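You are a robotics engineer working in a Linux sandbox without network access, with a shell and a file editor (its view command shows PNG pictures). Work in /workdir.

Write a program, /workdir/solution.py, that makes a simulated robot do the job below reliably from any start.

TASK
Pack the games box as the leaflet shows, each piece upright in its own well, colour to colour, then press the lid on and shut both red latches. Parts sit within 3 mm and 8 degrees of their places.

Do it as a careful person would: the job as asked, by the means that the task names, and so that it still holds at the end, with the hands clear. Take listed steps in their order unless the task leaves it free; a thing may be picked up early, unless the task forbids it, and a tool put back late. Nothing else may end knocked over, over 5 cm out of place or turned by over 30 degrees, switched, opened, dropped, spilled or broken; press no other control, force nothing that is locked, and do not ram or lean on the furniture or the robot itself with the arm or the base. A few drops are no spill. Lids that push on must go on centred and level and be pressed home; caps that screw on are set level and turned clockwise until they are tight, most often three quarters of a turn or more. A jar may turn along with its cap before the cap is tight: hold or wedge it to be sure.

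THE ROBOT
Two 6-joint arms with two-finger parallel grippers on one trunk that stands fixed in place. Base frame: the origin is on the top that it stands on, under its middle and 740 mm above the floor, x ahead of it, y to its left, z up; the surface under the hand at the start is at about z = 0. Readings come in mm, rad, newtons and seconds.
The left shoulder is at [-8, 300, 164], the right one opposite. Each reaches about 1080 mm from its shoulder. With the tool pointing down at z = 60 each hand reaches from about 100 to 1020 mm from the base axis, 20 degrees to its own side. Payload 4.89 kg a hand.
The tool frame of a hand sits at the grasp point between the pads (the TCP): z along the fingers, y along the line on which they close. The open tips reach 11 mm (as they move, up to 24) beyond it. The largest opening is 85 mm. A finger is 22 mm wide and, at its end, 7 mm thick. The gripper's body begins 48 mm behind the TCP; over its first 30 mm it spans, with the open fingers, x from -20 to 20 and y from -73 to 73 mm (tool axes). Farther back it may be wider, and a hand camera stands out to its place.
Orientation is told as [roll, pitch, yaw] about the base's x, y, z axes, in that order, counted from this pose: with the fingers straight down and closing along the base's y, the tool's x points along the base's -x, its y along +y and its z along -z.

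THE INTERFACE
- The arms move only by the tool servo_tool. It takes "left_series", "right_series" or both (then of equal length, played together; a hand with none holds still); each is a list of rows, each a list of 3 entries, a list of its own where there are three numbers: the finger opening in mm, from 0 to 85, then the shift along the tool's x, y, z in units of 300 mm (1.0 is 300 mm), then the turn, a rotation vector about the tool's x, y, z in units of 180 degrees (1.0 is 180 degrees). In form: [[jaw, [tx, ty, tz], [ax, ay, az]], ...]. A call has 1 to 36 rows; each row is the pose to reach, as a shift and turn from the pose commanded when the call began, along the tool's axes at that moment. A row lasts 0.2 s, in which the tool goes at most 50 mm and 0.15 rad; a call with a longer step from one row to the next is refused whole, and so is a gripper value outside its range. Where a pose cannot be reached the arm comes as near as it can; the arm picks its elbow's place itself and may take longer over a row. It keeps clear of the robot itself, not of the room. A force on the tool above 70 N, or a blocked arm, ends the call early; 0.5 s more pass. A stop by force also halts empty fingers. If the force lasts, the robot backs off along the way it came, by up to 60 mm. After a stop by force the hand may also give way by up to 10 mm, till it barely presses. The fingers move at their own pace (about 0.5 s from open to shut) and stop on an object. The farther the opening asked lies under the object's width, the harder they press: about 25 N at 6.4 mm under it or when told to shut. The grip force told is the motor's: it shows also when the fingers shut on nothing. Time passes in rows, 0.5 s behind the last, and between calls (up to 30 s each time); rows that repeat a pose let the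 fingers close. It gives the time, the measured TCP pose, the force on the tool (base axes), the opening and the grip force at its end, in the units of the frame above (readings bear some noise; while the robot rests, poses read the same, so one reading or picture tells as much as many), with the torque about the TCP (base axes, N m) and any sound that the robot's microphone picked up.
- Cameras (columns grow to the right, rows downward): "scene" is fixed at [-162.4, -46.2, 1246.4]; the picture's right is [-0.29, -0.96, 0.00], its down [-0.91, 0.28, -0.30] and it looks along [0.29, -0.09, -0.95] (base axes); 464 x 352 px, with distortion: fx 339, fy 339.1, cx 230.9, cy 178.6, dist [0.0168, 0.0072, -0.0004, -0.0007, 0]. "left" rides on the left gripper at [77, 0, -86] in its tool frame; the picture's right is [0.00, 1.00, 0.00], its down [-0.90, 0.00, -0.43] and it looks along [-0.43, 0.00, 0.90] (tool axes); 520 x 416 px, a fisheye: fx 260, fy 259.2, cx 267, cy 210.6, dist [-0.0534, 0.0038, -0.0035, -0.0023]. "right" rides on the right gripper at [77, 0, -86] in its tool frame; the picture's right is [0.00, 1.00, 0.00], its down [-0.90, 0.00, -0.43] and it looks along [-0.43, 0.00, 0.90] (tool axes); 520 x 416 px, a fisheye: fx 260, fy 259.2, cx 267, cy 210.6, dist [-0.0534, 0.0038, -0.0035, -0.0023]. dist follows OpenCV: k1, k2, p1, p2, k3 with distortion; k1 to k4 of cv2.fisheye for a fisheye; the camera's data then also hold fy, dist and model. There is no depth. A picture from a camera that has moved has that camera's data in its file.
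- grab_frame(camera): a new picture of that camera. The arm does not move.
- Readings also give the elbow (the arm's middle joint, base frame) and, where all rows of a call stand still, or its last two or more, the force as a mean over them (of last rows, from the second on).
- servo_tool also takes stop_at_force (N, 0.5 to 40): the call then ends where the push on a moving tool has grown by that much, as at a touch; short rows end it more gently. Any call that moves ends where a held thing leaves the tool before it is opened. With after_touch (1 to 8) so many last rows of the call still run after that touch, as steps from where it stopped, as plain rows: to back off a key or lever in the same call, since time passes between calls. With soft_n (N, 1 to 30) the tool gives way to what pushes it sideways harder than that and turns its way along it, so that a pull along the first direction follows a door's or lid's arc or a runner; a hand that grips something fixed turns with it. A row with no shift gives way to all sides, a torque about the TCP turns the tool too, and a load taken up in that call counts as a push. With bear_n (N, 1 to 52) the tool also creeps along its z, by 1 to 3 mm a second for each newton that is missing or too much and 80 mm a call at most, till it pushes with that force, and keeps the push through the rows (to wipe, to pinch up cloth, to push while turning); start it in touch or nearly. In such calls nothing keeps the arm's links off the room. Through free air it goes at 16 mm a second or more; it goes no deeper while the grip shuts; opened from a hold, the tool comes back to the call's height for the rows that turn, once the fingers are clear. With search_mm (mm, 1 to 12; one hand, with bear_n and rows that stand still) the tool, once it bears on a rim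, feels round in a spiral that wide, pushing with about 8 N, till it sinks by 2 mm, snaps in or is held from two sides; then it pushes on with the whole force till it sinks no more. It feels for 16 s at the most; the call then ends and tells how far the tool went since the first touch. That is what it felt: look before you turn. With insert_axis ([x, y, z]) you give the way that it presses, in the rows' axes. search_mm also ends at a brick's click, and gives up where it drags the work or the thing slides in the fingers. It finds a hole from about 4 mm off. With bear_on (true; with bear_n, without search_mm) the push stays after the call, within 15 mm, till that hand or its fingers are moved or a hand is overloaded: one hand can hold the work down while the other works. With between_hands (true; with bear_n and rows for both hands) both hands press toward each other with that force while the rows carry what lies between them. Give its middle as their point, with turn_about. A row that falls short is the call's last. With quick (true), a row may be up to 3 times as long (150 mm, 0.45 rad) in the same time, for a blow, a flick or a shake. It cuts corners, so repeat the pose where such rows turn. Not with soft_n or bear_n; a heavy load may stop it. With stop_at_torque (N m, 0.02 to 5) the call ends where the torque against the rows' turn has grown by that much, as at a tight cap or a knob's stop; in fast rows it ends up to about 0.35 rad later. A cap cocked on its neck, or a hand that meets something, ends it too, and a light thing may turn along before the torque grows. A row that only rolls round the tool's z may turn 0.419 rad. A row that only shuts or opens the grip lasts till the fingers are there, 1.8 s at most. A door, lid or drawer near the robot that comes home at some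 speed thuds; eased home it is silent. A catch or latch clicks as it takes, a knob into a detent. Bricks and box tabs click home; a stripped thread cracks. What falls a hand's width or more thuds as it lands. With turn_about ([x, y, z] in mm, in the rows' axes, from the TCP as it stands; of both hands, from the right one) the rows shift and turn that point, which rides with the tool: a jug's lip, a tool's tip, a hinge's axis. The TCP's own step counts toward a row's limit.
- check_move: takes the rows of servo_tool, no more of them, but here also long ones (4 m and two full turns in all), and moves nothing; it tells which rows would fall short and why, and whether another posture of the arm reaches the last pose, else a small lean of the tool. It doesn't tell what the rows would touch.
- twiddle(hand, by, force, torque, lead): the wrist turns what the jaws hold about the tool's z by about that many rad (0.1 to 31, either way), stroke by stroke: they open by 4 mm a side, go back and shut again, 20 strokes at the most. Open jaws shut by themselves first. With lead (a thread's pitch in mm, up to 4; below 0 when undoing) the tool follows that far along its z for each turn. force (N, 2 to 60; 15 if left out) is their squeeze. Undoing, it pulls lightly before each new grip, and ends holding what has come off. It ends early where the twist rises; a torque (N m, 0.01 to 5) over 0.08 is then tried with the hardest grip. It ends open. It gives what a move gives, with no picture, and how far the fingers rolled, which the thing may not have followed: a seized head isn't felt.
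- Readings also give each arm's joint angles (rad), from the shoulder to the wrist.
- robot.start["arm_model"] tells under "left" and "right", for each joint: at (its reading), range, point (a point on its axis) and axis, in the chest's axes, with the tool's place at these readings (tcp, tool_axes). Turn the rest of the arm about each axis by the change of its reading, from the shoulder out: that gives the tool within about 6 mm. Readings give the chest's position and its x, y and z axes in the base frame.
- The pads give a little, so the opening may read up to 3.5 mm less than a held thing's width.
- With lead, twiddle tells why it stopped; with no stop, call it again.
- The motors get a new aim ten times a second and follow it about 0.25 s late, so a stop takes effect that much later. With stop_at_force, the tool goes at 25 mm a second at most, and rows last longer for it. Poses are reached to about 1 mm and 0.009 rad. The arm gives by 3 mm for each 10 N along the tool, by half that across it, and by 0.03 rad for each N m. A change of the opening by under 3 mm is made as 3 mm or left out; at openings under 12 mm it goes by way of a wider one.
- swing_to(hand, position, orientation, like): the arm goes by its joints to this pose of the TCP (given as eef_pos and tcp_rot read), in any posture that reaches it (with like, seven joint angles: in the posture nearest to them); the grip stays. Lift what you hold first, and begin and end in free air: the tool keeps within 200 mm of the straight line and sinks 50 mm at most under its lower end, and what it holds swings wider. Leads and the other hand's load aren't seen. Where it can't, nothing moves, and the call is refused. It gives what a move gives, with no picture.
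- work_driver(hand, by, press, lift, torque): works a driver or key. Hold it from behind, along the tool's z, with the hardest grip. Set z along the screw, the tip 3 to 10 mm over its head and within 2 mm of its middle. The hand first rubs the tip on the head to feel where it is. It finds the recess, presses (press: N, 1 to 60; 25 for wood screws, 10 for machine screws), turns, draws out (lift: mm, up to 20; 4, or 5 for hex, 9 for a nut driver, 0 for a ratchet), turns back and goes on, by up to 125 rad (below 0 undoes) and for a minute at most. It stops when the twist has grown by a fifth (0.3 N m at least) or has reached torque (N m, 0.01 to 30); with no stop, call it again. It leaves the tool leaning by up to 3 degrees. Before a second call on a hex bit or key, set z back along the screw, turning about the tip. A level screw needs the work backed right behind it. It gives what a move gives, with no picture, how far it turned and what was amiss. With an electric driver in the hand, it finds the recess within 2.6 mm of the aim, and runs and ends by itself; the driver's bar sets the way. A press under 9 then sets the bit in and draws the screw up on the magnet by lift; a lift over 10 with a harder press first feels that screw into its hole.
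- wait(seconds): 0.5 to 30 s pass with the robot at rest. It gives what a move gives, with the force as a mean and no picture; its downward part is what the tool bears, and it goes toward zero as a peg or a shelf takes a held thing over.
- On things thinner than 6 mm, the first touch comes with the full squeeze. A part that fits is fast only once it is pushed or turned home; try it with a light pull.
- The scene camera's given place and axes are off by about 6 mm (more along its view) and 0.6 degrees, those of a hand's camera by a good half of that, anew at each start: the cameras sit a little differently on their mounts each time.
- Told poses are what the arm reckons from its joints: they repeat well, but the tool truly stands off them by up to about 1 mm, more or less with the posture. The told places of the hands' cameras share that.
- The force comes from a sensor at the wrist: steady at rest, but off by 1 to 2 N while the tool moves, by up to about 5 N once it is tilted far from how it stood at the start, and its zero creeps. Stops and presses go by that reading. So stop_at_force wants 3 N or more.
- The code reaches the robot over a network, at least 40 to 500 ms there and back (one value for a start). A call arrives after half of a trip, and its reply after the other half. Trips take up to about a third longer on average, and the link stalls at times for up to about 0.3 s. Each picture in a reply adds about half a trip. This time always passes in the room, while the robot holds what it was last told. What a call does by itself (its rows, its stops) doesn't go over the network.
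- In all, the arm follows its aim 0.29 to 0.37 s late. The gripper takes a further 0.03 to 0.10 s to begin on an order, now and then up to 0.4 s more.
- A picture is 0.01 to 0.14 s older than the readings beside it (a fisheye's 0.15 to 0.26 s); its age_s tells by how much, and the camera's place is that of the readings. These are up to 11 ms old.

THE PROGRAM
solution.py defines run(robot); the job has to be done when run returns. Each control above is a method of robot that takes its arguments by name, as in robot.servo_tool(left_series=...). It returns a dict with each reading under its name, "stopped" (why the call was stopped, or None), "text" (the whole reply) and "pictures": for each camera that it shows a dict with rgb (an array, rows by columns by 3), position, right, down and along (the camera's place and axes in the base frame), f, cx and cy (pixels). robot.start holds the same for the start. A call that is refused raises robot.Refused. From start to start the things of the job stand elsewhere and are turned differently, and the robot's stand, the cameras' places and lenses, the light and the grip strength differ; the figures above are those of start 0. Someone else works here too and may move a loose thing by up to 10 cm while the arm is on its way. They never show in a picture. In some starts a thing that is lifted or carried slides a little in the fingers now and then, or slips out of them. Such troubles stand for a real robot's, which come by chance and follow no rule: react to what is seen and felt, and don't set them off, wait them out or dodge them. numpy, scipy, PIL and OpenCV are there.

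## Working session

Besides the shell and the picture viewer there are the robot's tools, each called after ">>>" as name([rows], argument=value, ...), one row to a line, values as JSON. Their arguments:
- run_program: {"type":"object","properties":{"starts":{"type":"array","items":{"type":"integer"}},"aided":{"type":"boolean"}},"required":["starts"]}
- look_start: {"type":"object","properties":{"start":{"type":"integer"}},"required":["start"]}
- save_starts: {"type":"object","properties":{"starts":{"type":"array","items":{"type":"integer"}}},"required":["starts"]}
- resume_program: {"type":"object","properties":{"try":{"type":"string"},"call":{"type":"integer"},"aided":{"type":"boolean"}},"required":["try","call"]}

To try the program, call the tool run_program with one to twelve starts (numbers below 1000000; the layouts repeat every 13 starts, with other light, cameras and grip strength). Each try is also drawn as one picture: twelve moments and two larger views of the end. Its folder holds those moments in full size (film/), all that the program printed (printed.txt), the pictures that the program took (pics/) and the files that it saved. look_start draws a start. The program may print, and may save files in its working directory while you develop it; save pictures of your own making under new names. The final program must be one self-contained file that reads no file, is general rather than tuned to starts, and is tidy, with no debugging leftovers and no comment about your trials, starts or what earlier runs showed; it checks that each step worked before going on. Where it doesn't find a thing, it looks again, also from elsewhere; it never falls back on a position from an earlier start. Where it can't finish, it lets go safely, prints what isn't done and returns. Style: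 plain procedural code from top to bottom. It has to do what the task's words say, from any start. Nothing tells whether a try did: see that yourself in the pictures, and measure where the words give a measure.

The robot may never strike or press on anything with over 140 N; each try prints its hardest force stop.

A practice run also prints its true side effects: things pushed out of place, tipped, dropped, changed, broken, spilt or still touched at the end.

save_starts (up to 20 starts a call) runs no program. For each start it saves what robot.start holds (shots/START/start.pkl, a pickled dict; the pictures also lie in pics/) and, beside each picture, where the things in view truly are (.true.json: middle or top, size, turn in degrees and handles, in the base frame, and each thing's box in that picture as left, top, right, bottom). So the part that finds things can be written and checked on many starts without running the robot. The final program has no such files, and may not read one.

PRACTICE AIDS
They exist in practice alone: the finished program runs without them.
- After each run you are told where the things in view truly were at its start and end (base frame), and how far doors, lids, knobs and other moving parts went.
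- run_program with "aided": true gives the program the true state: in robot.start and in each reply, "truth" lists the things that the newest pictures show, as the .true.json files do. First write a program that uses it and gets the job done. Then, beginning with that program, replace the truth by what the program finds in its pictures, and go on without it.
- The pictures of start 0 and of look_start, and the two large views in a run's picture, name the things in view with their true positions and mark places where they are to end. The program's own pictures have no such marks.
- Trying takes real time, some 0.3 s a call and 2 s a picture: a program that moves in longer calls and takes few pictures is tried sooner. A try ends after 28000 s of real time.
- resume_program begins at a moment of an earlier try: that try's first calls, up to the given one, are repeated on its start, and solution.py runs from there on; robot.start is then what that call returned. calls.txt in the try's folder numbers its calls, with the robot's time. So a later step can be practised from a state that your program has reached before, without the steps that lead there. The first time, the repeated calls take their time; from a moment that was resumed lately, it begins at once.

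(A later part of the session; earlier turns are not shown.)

View /workdir/v/sc4.png

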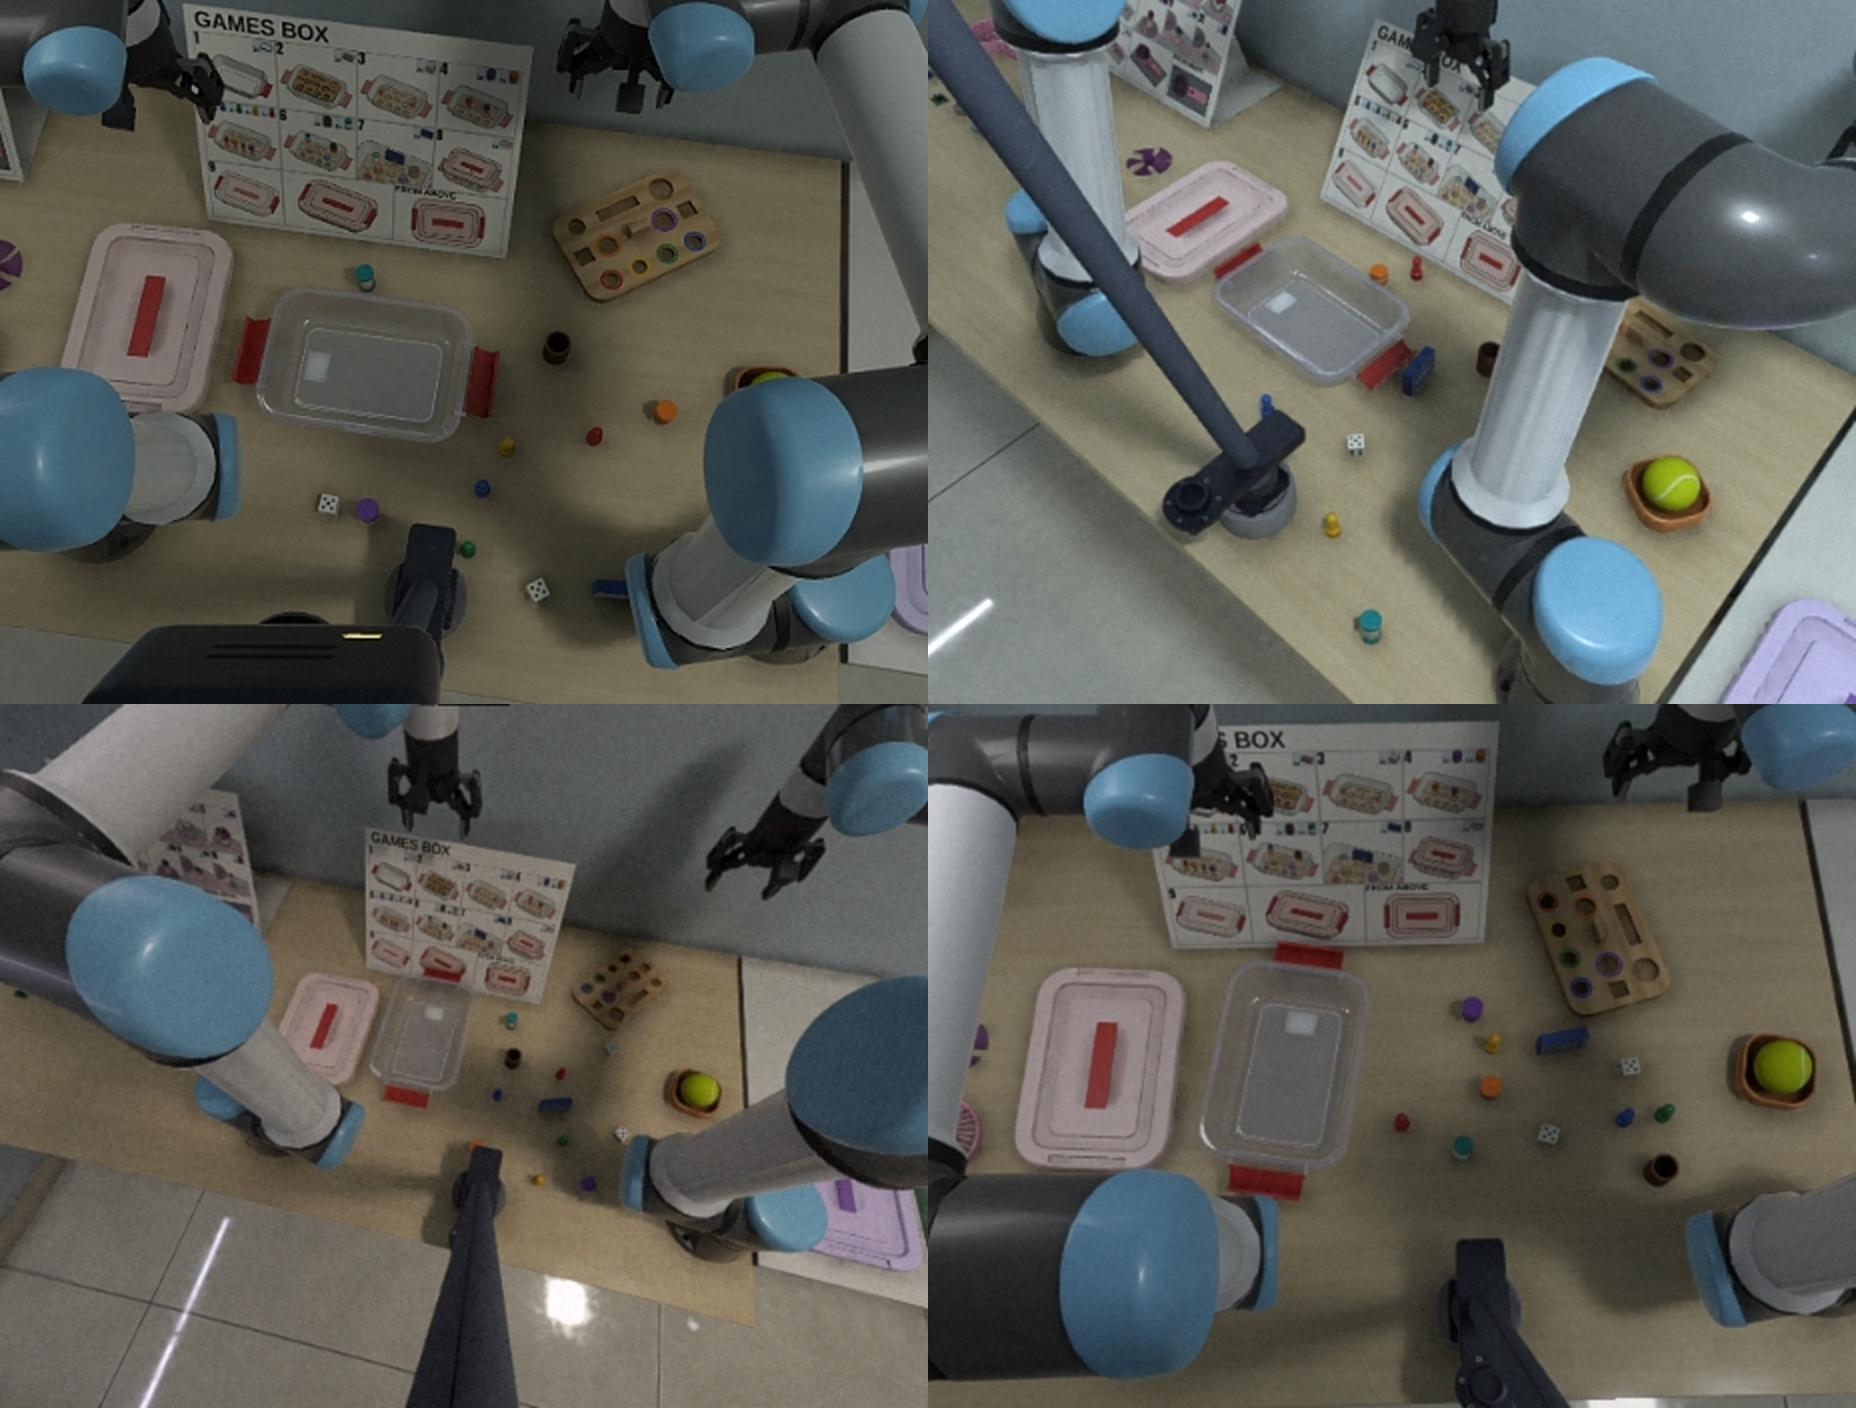

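View /workdir/v/sc8.png

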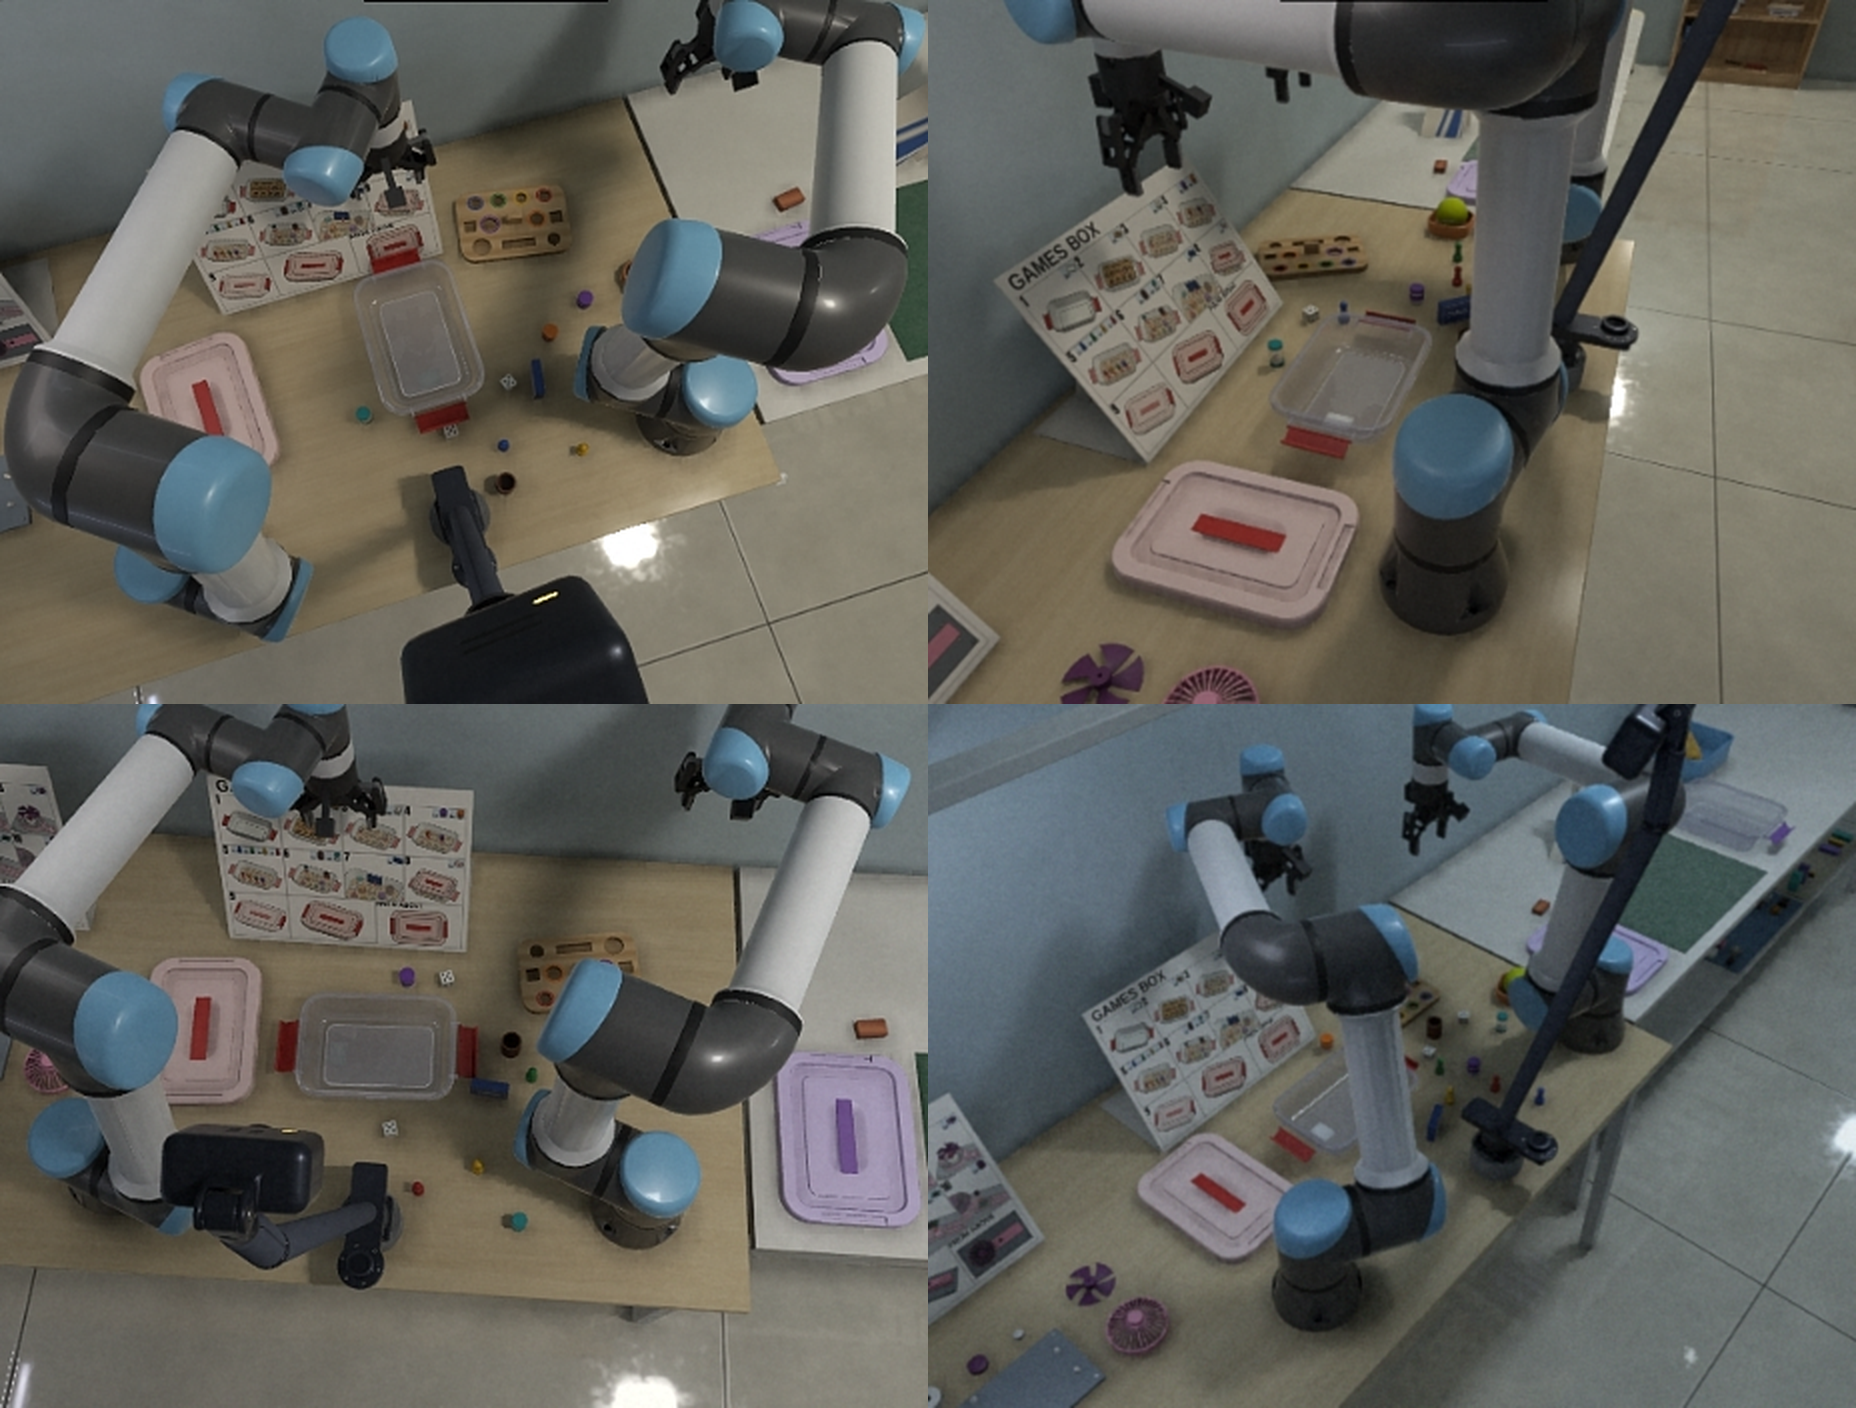

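```bash
cd /workdir; python3 -c "
import json,pickle
for s in range(13):
    st=pickle.load(open(f'shots/{s}/start.pkl','rb'))
    P=st['pictures']
    print('== start',s, 'L',st['left_eef_pos'],'R',st['right_eef_pos'],'scene',P['scene']['position'],P['scene']['f'], P['left']['f'], P['right']['f'],st['arm_model']['left']['point'][0],st['arm_model']['right']['point'][0], st['left_joint angles'],st['right_joint angles'])
    seen={}
    for c in ['scene','left','right']:
        for t in json.load(open(f'shots/{s}/pics/000_{c}.true.json'))['things']:
            seen[(t['name'],tuple(t.get('centre',t.get('top',[]))))]=t
    print('  '+'; '.join(f\"{t['name'].replace('games box','gb')} {[int(x) for x in k[1][:2]]} {t.get('yaw','') if t['name'] not in ('pawn','counter tub','sand timer','dice shaker') else ''}\"+(' tilt %s'%t['tilt'] if t.get('tilt') else '') for k,t in sorted(seen.items())))
    if s in (1,5,9): print({t['name']:t.get('size') for t in seen.values()})
"

```

```text
== start 0 L [560.2, -14.7, 337.8] R [303.2, -774.9, 343.7] scene [-162.4  -46.2 1246.4] 339.0 260.0 260.0 [60.0, 420.0, 0.0] [60.0, -420.0, 0.0] [0.511, 0.38, 0.0, 1.134, 1.515, 1.569, 0.513] [-1.288, -0.199, 0.0, 1.756, 1.56, 1.571, -1.29]
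  card pack [427, -19] 151.0; cedar block [385, -770] 98.0; counter tub [164, -329] ; counter tub [179, -178] ; dice shaker [225, -286] ; die [40, -155] 27.0; die [225, -390] -116.0; gb [200, 97] 108.0; gb leaflet [582, 119] -90.0; gb lid [313, 409] -172.0; pawn [209, -344] ; pawn [236, -115] ; pawn [246, -205] ; pawn [411, 100] ; sand timer [363, -37] ; wooden insert [491, -269] -37.0
== start 1 L [560.1, 42.9, 303.8] R [508.1, -461.6, 306.9] scene [ -65.8  112.3 1167.7] 414.8 260.0 260.0 [60.0, 420.0, 0.0] [60.0, -420.0, 0.0] [0.431, 0.288, 0.0, 1.349, 1.639, 1.571, 0.433] [-0.396, -0.145, 0.0, 1.806, 1.663, 1.569, -0.394]
  card pack [157, -259] -57.0; counter tub [159, -134] ; counter tub [429, 24] ; dice shaker [295, -203] ; die [89, -295] -67.0; die [234, -136] -82.0; gb [225, 89] 9.0; gb leaflet [586, 175] -90.0; gb lid [312, 436] -177.0; gb right latch [375, 113] ; pawn [72, -239] ; pawn [140, -202] ; pawn [339, -105] ; pawn [451, -35] ; sand timer [389, 279] ; wooden insert [533, -212] -177.0
{'games box': [260.0, 184.0, 58.0], 'wooden insert': [209.0, 140.0, 38.0], 'pawn': [20.0, 20.0, 41.0], 'die': [22.0, 22.0, 22.0], 'counter tub': [27.0, 27.0, 34.0], 'sand timer': [24.0, 24.0, 42.0], 'card pack': [62.0, 16.0, 42.0], 'dice shaker': [34.0, 34.0, 40.0], 'games box lid': [268.0, 192.0, 19.0], 'games box leaflet': [420.0, 193.0, 265.0], 'games box right latch': None}
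== start 2 L [497.1, 261.1, 311.5] R [465.6, -94.3, 351.3] scene [-156.   104.4 1554.4] 473.6 260.0 260.0 [60.0, 420.0, 0.0] [60.0, -420.0, 0.0] [0.056, -0.108, 0.0, 1.763, 1.656, 1.571, 0.058] [0.417, 0.024, 0.0, 1.536, 1.56, 1.571, 0.417]
  card pack [407, 96] 16.0; counter tub [188, -71] ; counter tub [389, -19] ; dice shaker [36, -81] ; die [6, -243] -161.0; die [392, 204] -165.0; gb [255, 159] -90.0; gb leaflet [580, 139] -88.0; gb left latch [256, 312] ; gb lid [292, 464] -178.0; pawn [53, 63] ; pawn [76, -187] ; pawn [235, -184] ; pawn [242, -110] ; sand timer [176, -10] ; wooden insert [559, -199] -20.0
== start 3 L [471.4, -56.4, 282.2] R [403.9, -474.0, 295.8] scene [-99.9   3.3 834.3] 199.4 260.0 260.0 [60.0, 420.0, 0.0] [60.0, -420.0, 0.0] [0.644, 0.3, 0.0, 1.388, 1.688, 1.571, 0.644] [-0.552, -0.414, 0.0, 2.023, 1.611, 1.571, -0.552]
  card pack [204, -400] -84.0; counter tub [28, -109] ; counter tub [33, -182] ; dice shaker [292, -209] ; die [264, -389] 4.0; die [365, -145] -154.0; gb [251, 45] -92.0; gb leaflet [571, 98] -90.0; gb lid [298, 349] 180.0; pawn [-11, -267] ; pawn [141, -142] ; pawn [202, -305] ; pawn [397, -71] ; sand timer [242, -195] ; tennis ball [304, -488] 62.0; wooden insert [517, -343] -164.0
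== start 4 L [472.2, 364.5, 267.8] R [543.8, -139.6, 305.2] scene [ -99.9  -54.  1178.5] 469.6 260.0 260.0 [60.0, 420.0, 0.0] [60.0, -420.0, 0.0] [-0.194, -0.218, 0.0, 1.965, 1.749, 1.571, -0.194] [0.283, 0.124, 0.0, 1.545, 1.67, 1.571, 0.283]
  card pack [43, -230] -86.0; counter tub [94, 87] ; counter tub [273, -268] ; dice shaker [342, -121] ; die [29, -132] -55.0; die [96, 138] -3.0; gb [276, 120] -90.0; gb leaflet [564, 172] -90.0; gb left latch [276, 272] ; gb lid [310, 425] -178.0; pawn [66, -42] ; pawn [144, -49] ; pawn [200, -73] ; pawn [231, -183] ; sand timer [404, 145] ; wooden insert [530, -213] -55.0
== start 5 L [545.8, 130.9, 274.9] R [624.7, -411.7, 299.9] scene [-326.9 -502.6  955. ] 441.0 260.0 260.0 [60.0, 420.0, 0.0] [60.0, -420.0, 0.0] [0.298, 0.148, 0.0, 1.595, 1.745, 1.571, 0.298] [-0.225, 0.14, 0.0, 1.541, 1.681, 1.571, -0.223]
  card pack [287, -23] 9.0; counter tub [257, -183] ; counter tub [393, 144] ; dice shaker [369, -83] ; die [142, -37] -133.0; die [363, -180] 128.0; gb [263, 160] -92.0; gb leaflet [581, 150] -89.0; gb lid [306, 464] -180.0; gb right latch [259, 8] ; pawn [35, -99] ; pawn [107, 92] ; pawn [445, 114] ; sand timer [-31, -221] ; tennis ball [343, -380] 56.0; wooden insert [542, -217] -99.0
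{'games box': [260.0, 184.0, 58.0], 'wooden insert': [209.0, 140.0, 38.0], 'pawn': [20.0, 20.0, 41.0], 'die': [22.0, 22.0, 22.0], 'counter tub': [27.0, 27.0, 34.0], 'sand timer': [24.0, 24.0, 42.0], 'card pack': [62.0, 16.0, 42.0], 'dice shaker': [34.0, 34.0, 40.0], 'games box lid': [268.0, 192.0, 19.0], 'games box leaflet': [420.0, 193.0, 265.0], 'tennis ball': [66.0, 66.0, 66.0], 'games box right latch': None}
== start 6 L [526.0, 195.4, 354.2] R [556.6, -324.5, 304.6] scene [-99.1  13.6 836.1] 213.1 260.0 260.0 [60.0, 420.0, 0.0] [60.0, -420.0, 0.0] [0.188, 0.019, 0.0, 1.534, 1.552, 1.571, 0.188] [-0.079, -0.005, 0.0, 1.684, 1.679, 1.571, -0.079]
  card pack [208, -115] 108.0; counter tub [66, -197] ; counter tub [86, 21] ; dice shaker [292, -14] ; die [180, -253] 141.0; die [365, -219] -48.0; gb [303, 182] -180.0; gb leaflet [549, 158] -91.0; gb left latch [456, 182] ; gb lid [281, 408] -179.0; pawn [55, -105] ; pawn [141, -142] ; pawn [207, 3] ; pawn [284, -120] ; sand timer [382, 5] ; wooden insert [535, -228] 143.0
== start 7 L [485.8, 281.3, 289.3] R [522.4, -205.0, 291.5] scene [ -58.1  100.9 1132.9] 460.8 260.0 260.0 [60.0, 420.0, 0.0] [60.0, -420.0, 0.0] [0.01, -0.143, 0.0, 1.85, 1.705, 1.571, 0.01] [0.169, 0.009, 0.0, 1.703, 1.712, 1.571, 0.169]
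  card pack [332, -128] -81.0; counter tub [272, -32] ; counter tub [379, -15] ; dice shaker [162, -235] ; die [211, -103] -19.0; die [297, -213] 96.0; gb [304, 222] 170.0; gb leaflet [578, 172] -90.0; gb left latch [454, 196] ; gb lid [317, 462] 176.0; pawn [231, -201] ; pawn [232, 81] ; pawn [236, -250] ; pawn [334, -40] ; sand timer [195, 7] ; wooden insert [485, -189] -165.0
== start 8 L [473.4, -33.2, 300.7] R [518.4, -548.3, 282.2] scene [ -57.5   16.5 1223.2] 352.0 260.0 260.0 [60.0, 420.0, 0.0] [60.0, -420.0, 0.0] [0.611, 0.257, 0.0, 1.396, 1.653, 1.571, 0.611] [-0.559, -0.072, 0.0, 1.806, 1.737, 1.571, -0.559]
  card pack [188, -198] -10.0; counter tub [262, -248] ; counter tub [304, -329] ; dice shaker [31, -90] ; die [145, -28] 93.0; die [198, -149] -68.0; gb [318, -19] 0.0; gb leaflet [569, 100] -90.0; gb lid [299, 368] -174.0; gb right latch [470, -19] ; pawn [49, -235] ; pawn [94, -107] ; pawn [197, -323] ; pawn [198, -395] ; sand timer [213, 109] ; wooden insert [493, -254] 80.0
== start 9 L [529.4, 184.9, 337.3] R [518.1, -215.0, 331.7] scene [-41.7 918.3 705. ] 355.3 260.0 260.0 [60.0, 420.0, 0.0] [60.0, -420.0, 0.0] [0.206, 0.037, 0.0, 1.559, 1.595, 1.571, 0.206] [0.15, -0.019, 0.0, 1.628, 1.609, 1.571, 0.15]
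  card pack [182, -97] -139.0; counter tub [142, -243] ; counter tub [263, -129] ; dice shaker [138, -9] ; die [190, -342] 98.0; die [422, -16] 65.0; gb [275, 146] -90.0; gb leaflet [584, 170] -90.0; gb left latch [274, 299] ; gb lid [309, 451] -178.0; pawn [173, -158] ; pawn [208, -212] ; pawn [230, -299] ; pawn [365, -29] ; sand timer [422, 118] ; wooden insert [505, -211] -150.0
{'games box': [260.0, 184.0, 58.0], 'wooden insert': [209.0, 140.0, 38.0], 'pawn': [20.0, 20.0, 41.0], 'die': [22.0, 22.0, 22.0], 'counter tub': [27.0, 27.0, 34.0], 'sand timer': [24.0, 24.0, 42.0], 'card pack': [62.0, 16.0, 42.0], 'dice shaker': [34.0, 34.0, 40.0], 'games box lid': [268.0, 192.0, 19.0], 'games box leaflet': [420.0, 193.0, 265.0], 'games box left latch': None}
== start 10 L [555.8, 76.6, 289.6] R [574.7, -481.4, 356.6] scene [-258.5 -150.7 1503.1] 473.6 260.0 260.0 [60.0, 420.0, 0.0] [60.0, -420.0, 0.0] [0.38, 0.234, 0.0, 1.454, 1.688, 1.571, 0.38] [-0.379, 0.021, 0.0, 1.525, 1.546, 1.573, -0.379]
  card pack [232, -176] 84.0; counter tub [283, -334] ; counter tub [426, -22] ; dice shaker [312, -207] ; die [155, -16] -73.0; die [432, -90] -160.0; gb [286, 15] -88.0; gb leaflet [585, 89] -90.0; gb left latch [281, 168] ; gb lid [311, 321] -176.0; pawn [58, -69] ; pawn [100, -163] ; pawn [203, -373] ; pawn [263, -245] ; sand timer [13, -233] ; wooden insert [461, -321] -81.0
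== start 11 L [560.8, -11.7, 325.0] R [501.0, -405.0, 294.3] scene [-578.9 1003.6 1377.9] 473.6 260.0 260.0 [60.0, 420.0, 0.0] [60.0, -420.0, 0.0] [0.508, 0.375, 0.0, 1.176, 1.552, 1.571, 0.508] [-0.274, -0.162, 0.0, 1.854, 1.691, 1.573, -0.274]
  card pack [135, 16] 113.0; counter tub [172, -158] ; counter tub [446, -15] ; dice shaker [303, -195] ; die [269, -133] -79.0; die [282, -270] 39.0; gb [293, 90] -90.0; gb leaflet [580, 185] -89.0; gb lid [328, 395] -178.0; pawn [23, -176] ; pawn [109, -147] ; pawn [159, -62] ; pawn [224, -113] ; sand timer [205, -301] ; tennis ball [244, -417] 110.0; wooden insert [435, -205] -91.0
== start 12 L [473.3, 36.0, 290.6] R [550.8, -517.1, 311.8] scene [-38.4 899.8 750.1] 420.2 260.0 260.0 [60.0, 420.0, 0.0] [60.0, -420.0, 0.0] [0.508, 0.14, 0.0, 1.564, 1.705, 1.571, 0.51] [-0.468, -0.019, 0.0, 1.679, 1.66, 1.571, -0.466]
  card pack [415, 117] 168.0; counter tub [163, -193] ; counter tub [341, -107] ; dice shaker [221, -92] ; die [151, -141] -75.0; die [228, -264] -1.0; gb [268, 121] -89.0; gb leaflet [586, 223] -90.0; gb lid [298, 426] -177.0; gb right latch [271, -32] ; pawn [114, -208] ; pawn [161, -368] ; pawn [290, -110] ; pawn [418, 46] ; sand timer [88, 149] ; wooden insert [448, -201] -89.0
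```

>>> look_start(start=4)

```text
clock: 0.0
left_eef_pos: [472.2, 364.5, 267.8]
left_tcp_rot: [0.0, 0.0, 0.0]
left_wrist_force: [0.0, 0.0, 0.0]
left_ft_torque: [0.0, 0.0, 0.0]
left_width: 85.2
left_gripper_force: 0.1
left_joint angles: [-0.194, -0.218, 0.0, 1.965, 1.749, 1.571, -0.194]
left_elbow: [-29.1, 395.0, 579.0]
right_eef_pos: [543.8, -139.6, 305.2]
right_tcp_rot: [0.0, 0.0, 0.0]
right_wrist_force: [0.0, 0.0, 0.0]
right_ft_torque: [0.0, 0.0, 0.0]
right_width: 85.2
right_gripper_force: 0.0
right_joint angles: [0.283, 0.124, 0.0, 1.545, 1.67, 1.571, 0.283]
right_elbow: [109.2, -399.0, 586.0]
chest position: [0.0, 0.1, 164.0]
chest axes: [[1.0, 0.0, 0.0], [0.0, 1.0, 0.0], [0.0, 0.0, 1.0]]
pictures: runs/002_start4/pics/000_scene.png, runs/002_start4/pics/000_right.png, runs/002_start4/pics/000_left.png
```

```bash
cd /workdir; cat > up.py <<'E'
import sys
from PIL import Image
# up.py out scale files...
out=sys.argv[1]; sc=float(sys.argv[2]); ims=[Image.open(f).convert('RGB') for f in sys.argv[3:]]
ims=[im.resize((int(im.width*sc),int(im.height*sc)),Image.LANCZOS) for im in ims]
n=len(ims); c=1 if n==1 else (2 if n<=4 else (3 if n<=9 else 4)); r=(n+c-1)//c
w=max(i.width for i in ims); h=max(i.height for i in ims)
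W=Image.new('RGB',(w*c,h*r))
for i,im in enumerate(ims): W.paste(im,((i%c)*w,(i//c)*h))
W.save(out)
E
python3 up.py v/a.png 1.7 runs/002_start4/pics/000_*.png shots/4/pics/000_right.png; cat shots/4/pics/000_left.true.json; cat shots/5/pics/000_right.true.json
```

```text
{"time_s": 0.0, "things": [{"name": "games box", "centre": [276.0, 120.0, 29.0], "size": [260.0, 184.0, 58.0], "yaw": -90.0, "tilt": 0, "foot_top_z": [0.0, 58.0], "box": [5, -45, 205, 135]}, {"name": "wooden insert", "centre": [530.0, -213.0, 19.0], "size": [209.0, 140.0, 38.0], "yaw": -55.0, "tilt": 0, "foot_top_z": [0.0, 38.0], "box": [2, 144, 45, 238]}, {"name": "pawn", "centre": [231.0, -183.0, 20.0], "size": [20.0, 20.0, 41.0], "yaw": 109.0, "tilt": 0, "foot_top_z": [0.0, 41.0]}, {"name": "pawn", "centre": [200.0, -73.0, 20.0], "size": [20.0, 20.0, 41.0], "yaw": -31.0, "tilt": 0, "foot_top_z": [0.0, 41.0], "box": [28, 29, 53, 58]}, {"name": "pawn", "centre": [66.0, -42.0, 20.0], "size": [20.0, 20.0, 41.0], "yaw": 0.0, "tilt": 0, "foot_top_z": [0.0, 41.0]}, {"name": "pawn", "centre": [144.0, -49.0, 20.0], "size": [20.0, 20.0, 41.0], "yaw": 98.0, "tilt": 0, "foot_top_z": [0.0, 41.0], "box": [45, 5, 65, 27]}, {"name": "die", "centre": [96.0, 138.0, 11.0], "size": [22.0, 22.0, 22.0], "yaw": -3.0, "tilt": 0, "foot_top_z": [0.0, 22.0]}, {"name": "counter tub", "centre": [273.0, -268.0, 17.0], "size": [27.0, 27.0, 34.0], "yaw": -15.0, "tilt": 0, "foot_top_z": [0.0, 34.0]}, {"name": "die", "centre": [29.0, -132.0, 11.0], "size": [22.0, 22.0, 22.0], "yaw": -55.0, "tilt": 0, "foot_top_z": [0.0, 22.0]}, {"name": "counter tub", "centre": [94.0, 87.0, 17.0], "size": [27.0, 27.0, 34.0], "yaw": -65.0, "tilt": 0, "foot_top_z": [0.0, 34.0]}, {"name": "sand timer", "centre": [404.0, 145.0, 21.0], "size": [24.0, 24.0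, 42.0], "yaw": 77.0, "tilt": 0, "foot_top_z": [0.0, 42.0], "box": [98, 105, 127, 129]}, {"name": "card pack", "centre": [43.0, -230.0, 21.0], "size": [62.0, 16.0, 42.0], "yaw": -86.0, "tilt": 0, "foot_top_z": [0.0, 42.0]}, {"name": "dice shaker", "centre": [342.0, -121.0, 20.0], "size": [34.0, 34.0, 40.0], "yaw": -142.0, "tilt": 0, "foot_top_z": [0.0, 40.0], "box": [8, 95, 35, 131]}, {"name": "games box lid", "centre": [310.0, 425.0, 10.0], "size": [268.0, 192.0, 19.0], "yaw": -178.0, "tilt": 0, "foot_top_z": [0.0, 19.0], "box": [223, -39, 416, 144]}, {"name": "games box leaflet", "centre": [564.0, 172.0, 133.0], "size": [420.0, 193.0, 265.0], "yaw": -90.0, "tilt": 0, "foot_top_z": [0.0, 265.0], "box": [-4, 148, 287, 402]}, {"name": "games box left latch", "centre": [276.0, 272.0, 32.0], "handles": [[276.0, 278.0, 27.0]], "moves": "turns", "axis": [-1.0, 0.0, 0.0], "pivot": [276.0, 257.0, 38.0], "now": 118.0, "shut_open": [0.0, 120.0], "box": [159, -19, 213, 51]}]}{"time_s": 0.0, "things": [{"name": "games box", "centre": [263.0, 160.0, 29.0], "size": [260.0, 184.0, 58.0], "yaw": -92.0, "tilt": 0, "foot_top_z": [0.0, 58.0], "box": [464, 5, 506, 58]}, {"name": "wooden insert", "centre": [542.0, -217.0, 19.0], "size": [209.0, 140.0, 38.0], "yaw": -99.0, "tilt": 0, "foot_top_z": [0.0, 38.0], "box": [315, 44, 455, 161]}, {"name": "pawn", "centre": [445.0, 114.0, 20.0], "size": [20.0, 20.0, 41.0], "yaw": 15.0, "tilt": 0, "foot_top_z": [0.0, 41.0], "box": [497, 85, 517, 108]}, {"name": "pawn", "centre": [35.0, -99.0, 20.0], "size": [20.0, 20.0, 41.0], "yaw": -64.0, "tilt": 0, "foot_top_z": [0.0, 41.0]}, {"name": "pawn", "centre": [107.0, 92.0, 20.0], "size": [20.0, 20.0, 41.0], "yaw": -59.0, "tilt": 0, "foot_top_z": [0.0, 41.0]}, {"name": "die", "centre": [363.0, -180.0, 11.0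], "size": [22.0, 22.0, 22.0], "yaw": 128.0, "tilt": 0, "foot_top_z": [0.0, 22.0], "box": [391, -1, 421, 26]}, {"name": "counter tub", "centre": [393.0, 144.0, 17.0], "size": [27.0, 27.0, 34.0], "yaw": 40.0, "tilt": 0, "foot_top_z": [0.0, 34.0], "box": [499, 64, 520, 92]}, {"name": "die", "centre": [142.0, -37.0, 11.0], "size": [22.0, 22.0, 22.0], "yaw": -133.0, "tilt": 0, "foot_top_z": [0.0, 22.0]}, {"name": "counter tub", "centre": [257.0, -183.0, 17.0], "size": [27.0, 27.0, 34.0], "yaw": 174.0, "tilt": 0, "foot_top_z": [0.0, 34.0], "box": [378, -44, 420, -15]}, {"name": "sand timer", "centre": [-31.0, -221.0, 21.0], "size": [24.0, 24.0, 42.0], "yaw": -63.0, "tilt": 0, "foot_top_z": [0.0, 42.0]}, {"name": "card pack", "centre": [287.0, -23.0, 21.0], "size": [62.0, 16.0, 42.0], "yaw": 9.0, "tilt": 0, "foot_top_z": [0.0, 42.0], "box": [431, -22, 497, 46]}, {"name": "dice shaker", "centre": [369.0, -83.0, 20.0], "size": [34.0, 34.0, 40.0], "yaw": -144.0, "tilt": 0, "foot_top_z": [0.0, 40.0], "box": [428, 9, 472, 53]}, {"name": "games box lid", "centre": [306.0, 464.0, 10.0], "size": [268.0, 192.0, 19.0], "yaw": -180.0, "tilt": 0, "foot_top_z": [0.0, 19.0]}, {"name": "games box leaflet", "centre": [581.0, 150.0, 133.0], "size": [420.0, 193.0, 265.0], "yaw": -89.0, "tilt": 0, "foot_top_z": [0.0, 265.0], "box": [429, 79, 539, 238]}, {"name": "tennis ball", "centre": [343.0, -380.0, 38.0], "size": [66.0, 66.0, 66.0], "yaw": 56.0, "tilt": 0, "foot_top_z": [5.0, 71.0], "box": [263, -45, 316, -7]}, {"name": "games box right latch", "centre": [259.0, 8.0, 32.0], "handles": [[259.0, 3.0, 27.0]], "moves": "turns", "axis": [1.0, -0.03, 0.0], "pivot": [259.0, 24.0, 38.0], "now": 118.0, "shut_open": [0.0, 120.0], "box": [456, -8, 493, 35]}]}
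```

View /workdir/v/a.png

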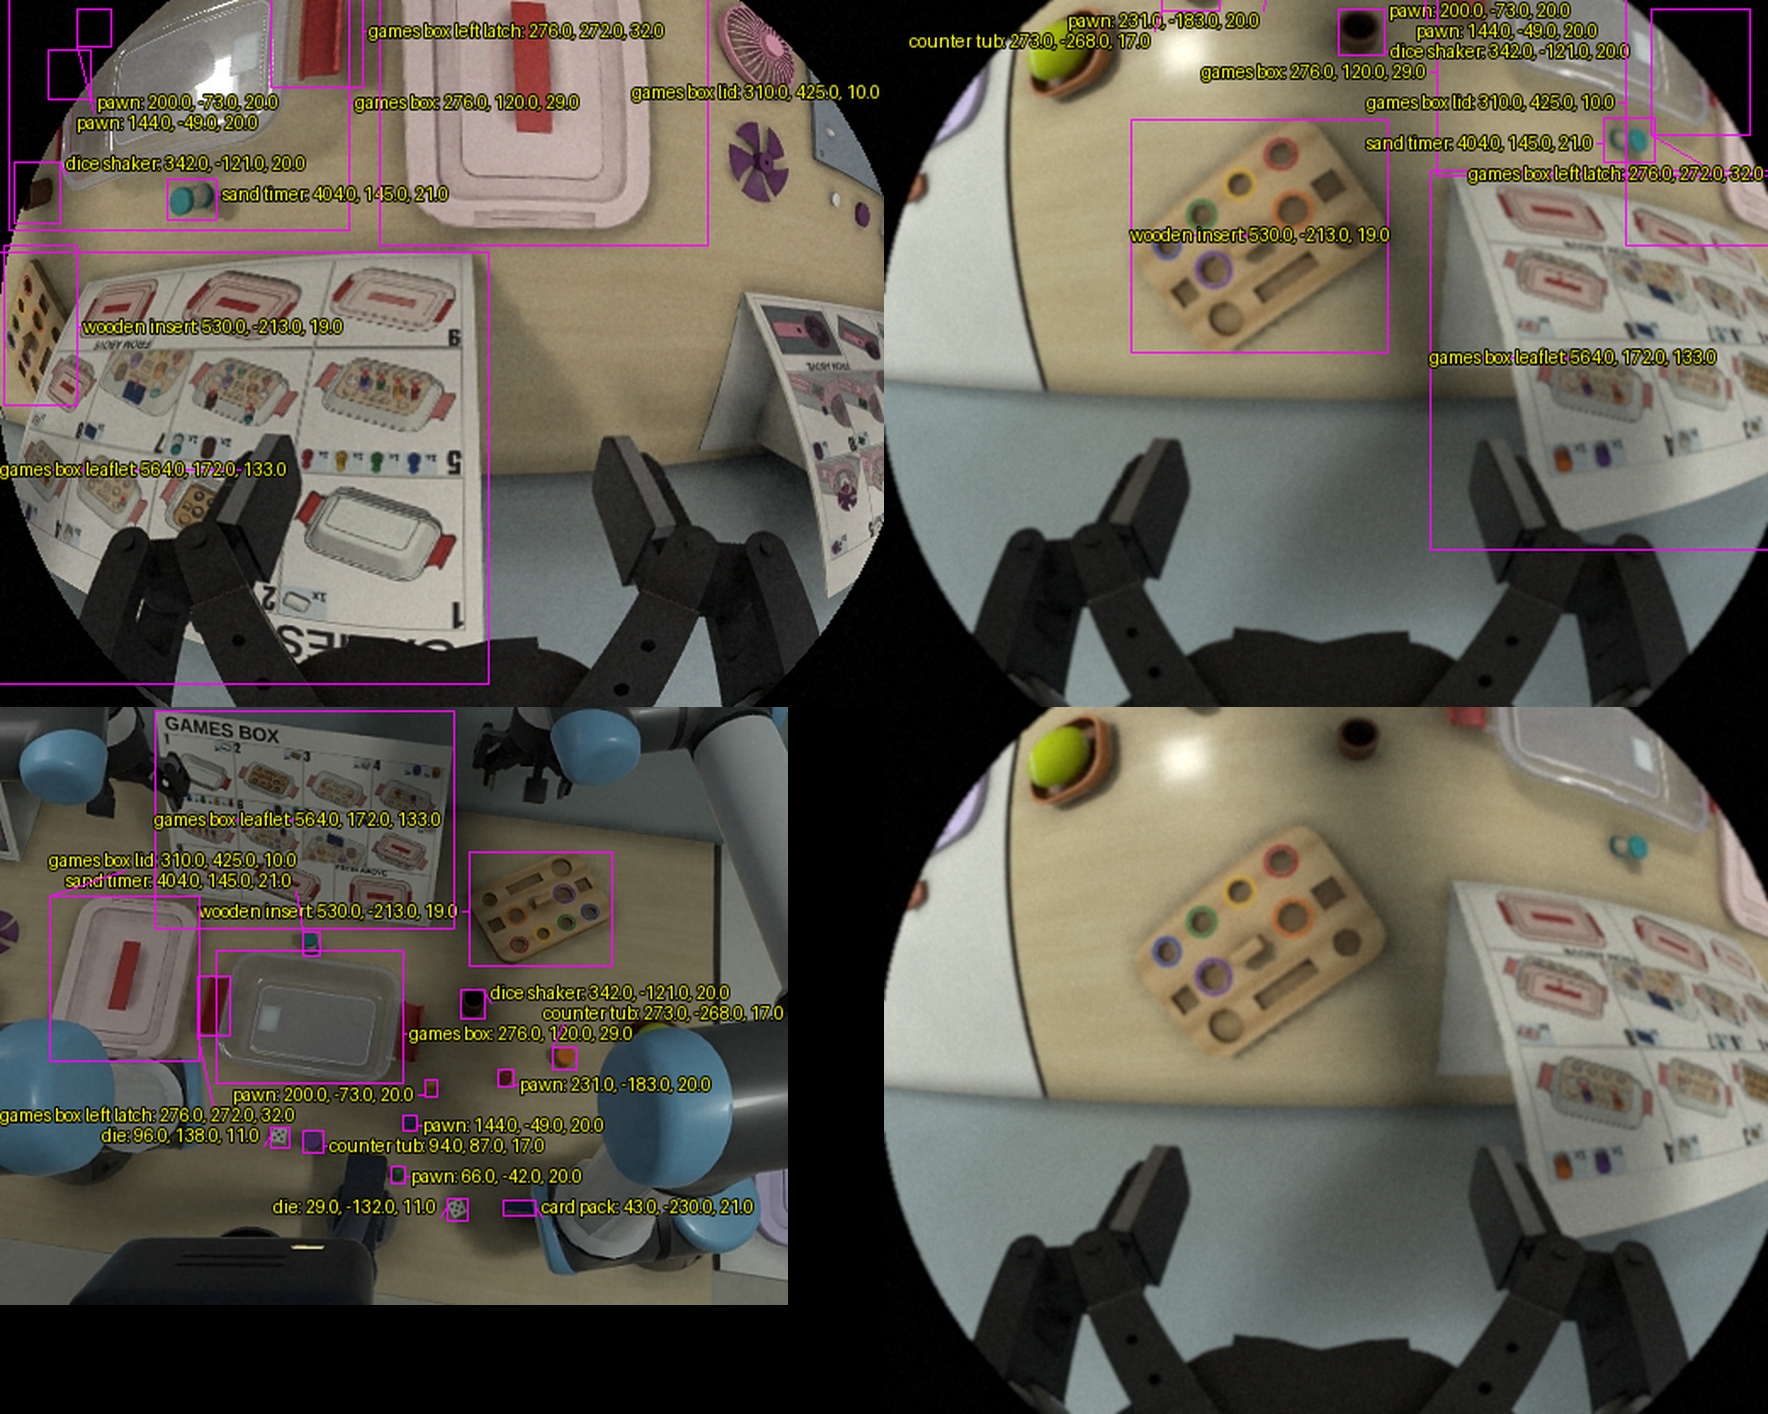

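```bash
cd /workdir; cat > explib.py <<'E'
import numpy as np, cv2, time, pickle, json
from scipy.spatial.transform import Rotation as Rot
R0=np.diag([-1.,1.,-1.])
def rot(rpy): return Rot.from_euler('xyz',rpy).as_matrix()@R0
def down(yaw,pitch=0,roll=0): return rot(np.radians([roll,pitch,yaw]))
S={}
def note(r):
    S['r']=r
    return r
def pose(h):
    r=S['r']; return np.array(r[h+'_eef_pos'],float), rot(r[h+'_tcp_rot'])
def move(robot,h,p,R=None,jaw=None,step=40,hold=0,**kw):
    p0,Ra=pose(h)
    if R is None: R=Ra
    if jaw is None: jaw=S.get(h+'jaw',85)
    S[h+'jaw']=jaw
    d=Ra.T@(np.array(p,float)-p0); w=Rot.from_matrix(Ra.T@R).as_rotvec()
    n=int(max(1,np.ceil(np.linalg.norm(d)/step),np.ceil(np.linalg.norm(w)/0.14)))
    rows=[[jaw,list(d*k/n/300),list(w*k/n/np.pi)] for k in range(1,n+1)]
    rows+= [rows[-1]]*hold
    t=time.time()
    r=note(robot.servo_tool(**{h+'_series':rows},**kw))
    q,Rq=pose(h)
    print('move',h,np.round(p,1),'->',q,r[h+'_tcp_rot'],'w',r[h+'_width'],'F',r[h+'_wrist_force'],'T',r[h+'_ft_torque'],r['stopped'],'clk',r['clock'],list(r['pictures']),'%.1f'%(time.time()-t))
    return r
E
cat explib.py > solution.py; cat >> solution.py <<'E'
def run(robot):
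    note(robot.start)
    print([m for m in dir(robot) if not m.startswith('__')])
    r=move(robot,'left',[430,330,300],down(0))
    print(r['text'])
    R=down(0,-38)
    n=np.array([-0.89,0,0.45])
    for z,ys in ((200,[320,220,120,20]),(120,[20,120,220,320])):
        for y in ys:
            c=np.array([467+z*135/265.,y,z])+n*165
            p=c-R@np.array([77,0,-86.])
            r=move(robot,'left',p,R,hold=1)
            g=robot.grab_frame(camera='left')
    print(g['text'], g.keys())
    move(robot,'left',[400,320,250],down(0))
    move(robot,'right',[530,-213,150],down(0))
    robot.grab_frame(camera='right')
    move(robot,'right',[560,-213,80],down(0))
    robot.grab_frame(camera='right')
    move(robot,'left',[330,425,100],down(0))
    robot.grab_frame(camera='left')
    move(robot,'left',[310,270,100],down(0))
    robot.grab_frame(camera='left')
    move(robot,'left',[310,120,130],down(0))
    robot.grab_frame(camera='left')
E
```

```text
(no output)
```

>>> run_program(starts=[4], aided=true)

```text
start 4: the program ran to its end; ended at 24 s after 28 calls; force stops 0; side effects: none; picture: runs/003_start4/film.png
truly, at the start (base frame, mm): games box middle [276.0, 120.0, 29.0], turned -90.0 degrees; wooden insert middle [530.0, -213.0, 19.0], turned -55.0 degrees; pawn middle [231.0, -183.0, 20.0], turned 109.0 degrees; pawn middle [200.0, -73.0, 20.0], turned -31.0 degrees; pawn middle [66.0, -42.0, 20.0], turned 0.0 degrees; pawn middle [144.0, -49.0, 20.0], turned 98.0 degrees; die middle [96.0, 138.0, 11.0], turned -3.0 degrees; counter tub middle [273.0, -268.0, 17.0], turned -15.0 degrees; die middle [29.0, -132.0, 11.0], turned -55.0 degrees; counter tub middle [94.0, 87.0, 17.0], turned -65.0 degrees; sand timer middle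 [404.0, 145.0, 21.0], turned 77.0 degrees; card pack middle [43.0, -230.0, 21.0], turned -86.0 degrees; dice shaker middle [342.0, -121.0, 20.0], turned -142.0 degrees; games box lid middle [310.0, 425.0, 10.0], turned -178.0 degrees; games box leaflet middle [564.0, 172.0, 133.0], turned -90.0 degrees; games box left latch middle [276.0, 272.0, 32.0], turned to 118.0 degrees (shut 0.0, open 120.0)
truly, at the end (base frame, mm): games box middle [276.0, 120.0, 29.0], turned -90.0 degrees; wooden insert middle [530.0, -213.0, 19.0], turned -55.0 degrees; pawn middle [231.0, -183.0, 20.0], turned 109.0 degrees; pawn middle [200.0, -73.0, 20.0], turned -31.0 degrees; pawn middle [66.0, -42.0, 20.0], turned 0.0 degrees; pawn middle [144.0, -49.0, 20.0], turned 98.0 degrees; die middle [96.0, 138.0, 11.0], turned -3.0 degrees; counter tub middle [273.0, -268.0, 17.0], turned -15.0 degrees; die middle [29.0, -132.0, 11.0], turned -55.0 degrees; counter tub middle [94.0, 87.0, 17.0], turned -65.0 degrees; sand timer middle [404.0, 145.0, 21.0], turned 77.0 degrees; card pack middle [43.0, -230.0, 21.0], turned -86.0 degrees; dice shaker middle [342.0, -121.0, 20.0], turned -142.0 degrees; games box lid middle [310.0, 425.0, 10.0], turned -178.0 degrees; games box right latch middle [276.0, -33.0, 32.0], turned to 118.0 degrees (shut 0.0, open 120.0); games box left latch middle [276.0, 272.0, 32.0], turned to 118.0 degrees (shut 0.0, open 120.0)
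truly, parts that move: games box left latch turns from 0 (shut) to 120 (open) degrees: 118 at the start, 118 to 118 on the way, 118 at the end; games box right latch turns from 0 (shut) to 120 (open) degrees: 118 at the start, 118 to 118 on the way, 118 at the end
 -139.6, 305.1]
right_tcp_rot: [0.0, 0.0, 0.0]
right_wrist_force: [0.1, -0.1, 0.1]
right_ft_torque: [0.01, 0.01, 0.0]
right_width: 85.2
right_gripper_force: 0.1
right_joint angles: [0.283, 0.124, 0.0, 1.545, 1.67, 1.571, 0.283]
right_elbow: [108.9, -398.1, 586.0]
left joints allow a turn about the tool's z of: [2.793, -3.142]
chest position: [0.0, 0.1, 164.0]
chest axes: [[1.0, 0.0, 0.0], [0.0, 1.0, 0.0], [0.0, 0.0, 1.0]]
move left [535.7 320.  253.9] -> [535.6 320.2 253.2] [-0.007, -0.66, 0.003] w 85.2 F [-0.7, 0.5, -0.7] T [-0.04, -0.13, -0.06] None clk 3.0 [] 1.2
move left [535.7 220.  253.9] -> [535.3 219.9 253.7] [0.007, -0.665, -0.002] w 85.2 F [-0.9, 0.7, -1.0] T [-0.06, -0.16, -0.09] None clk 4.6 [] 0.7
move left [535.7 120.  253.9] -> [536.  120.  253.9] [-0.002, -0.665, -0.004] w 85.2 F [-0.6, 1.1, -1.5] T [-0.11, -0.18, -0.13] None clk 6.2 [] 0.9
move left [535.7  20.  253.9] -> [535.9  20.  253.8] [0.0, -0.665, 0.005] w 85.2 F [-0.6, 1.1, -0.8] T [-0.11, -0.11, -0.13] None clk 7.8 [] 0.9
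move left [494.9  20.  173.9] -> [494.5  20.4 173.9] [-0.003, -0.66, 0.0] w 85.2 F [-0.3, 0.7, -0.4] T [-0.05, -0.06, -0.07] None clk 9.4 [] 0.9
move left [494.9 120.  173.9] -> [495.  119.6 174.6] [0.0, -0.66, 0.002] w 85.2 F [-0.7, 0.4, -1.0] T [-0.02, -0.14, -0.07] None clk 11.0 [] 0.9
move left [494.9 220.  173.9] -> [495.3 220.1 173.6] [0.0, -0.66, 0.002] w 85.2 F [-0.9, 0.2, -0.7] T [0.0, -0.15, -0.04] None clk 12.7 [] 1.0
move left [494.9 320.  173.9] -> [494.5 319.7 174.9] [-0.002, -0.67, 0.0] w 85.2 F [-0.3, 0.2, -1.2] T [0.0, -0.14, -0.05] None clk 14.3 [] 1.2
taken dict_keys(['stopped', 'text', 'taken', 'truth', 'pictures'])
move left [400 320 250] -> [400.  319.7 249.9] [0.009, -0.005, -0.003] w 85.2 F [0.0, 0.0, -0.4] T [0.0, 0.01, -0.01] None clk 16.1 [] 1.5
move right [ 530 -213  150] -> [ 530.2 -213.3  149.9] [0.002, 0.0, 0.0] w 85.2 F [-0.7, 0.5, 0.6] T [-0.1, -0.08, 0.01] None clk 17.8 [] 1.4
move right [ 560 -213   80] -> [ 559.7 -212.8   80.1] [-0.002, 0.002, 0.0] w 85.2 F [-1.0, 0.7, 0.8] T [-0.1, -0.14, 0.02] None clk 19.0 [] 0.9
move left [330 425 100] -> [329.3 423.8  99.7] [-0.005, 0.0, -0.003] w 85.2 F [-0.6, -0.3, 0.4] T [0.05, -0.08, 0.01] None clk 20.8 [] 1.1
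move left [310 270 100] -> [310.6 270.8  99.9] [0.005, 0.0, 0.007] w 85.2 F [-0.2, -0.1, -0.1] T [0.01, -0.03, -0.01] None clk 22.4 [] 1.2
move left [310 120 130] -> [309.6 119.6 130.7] [0.0, 0.007, -0.002] w 85.2 F [-0.2, 0.1, -0.4] T [-0.01, -0.03, 0.01] None clk 24.0 [] 0.8
```

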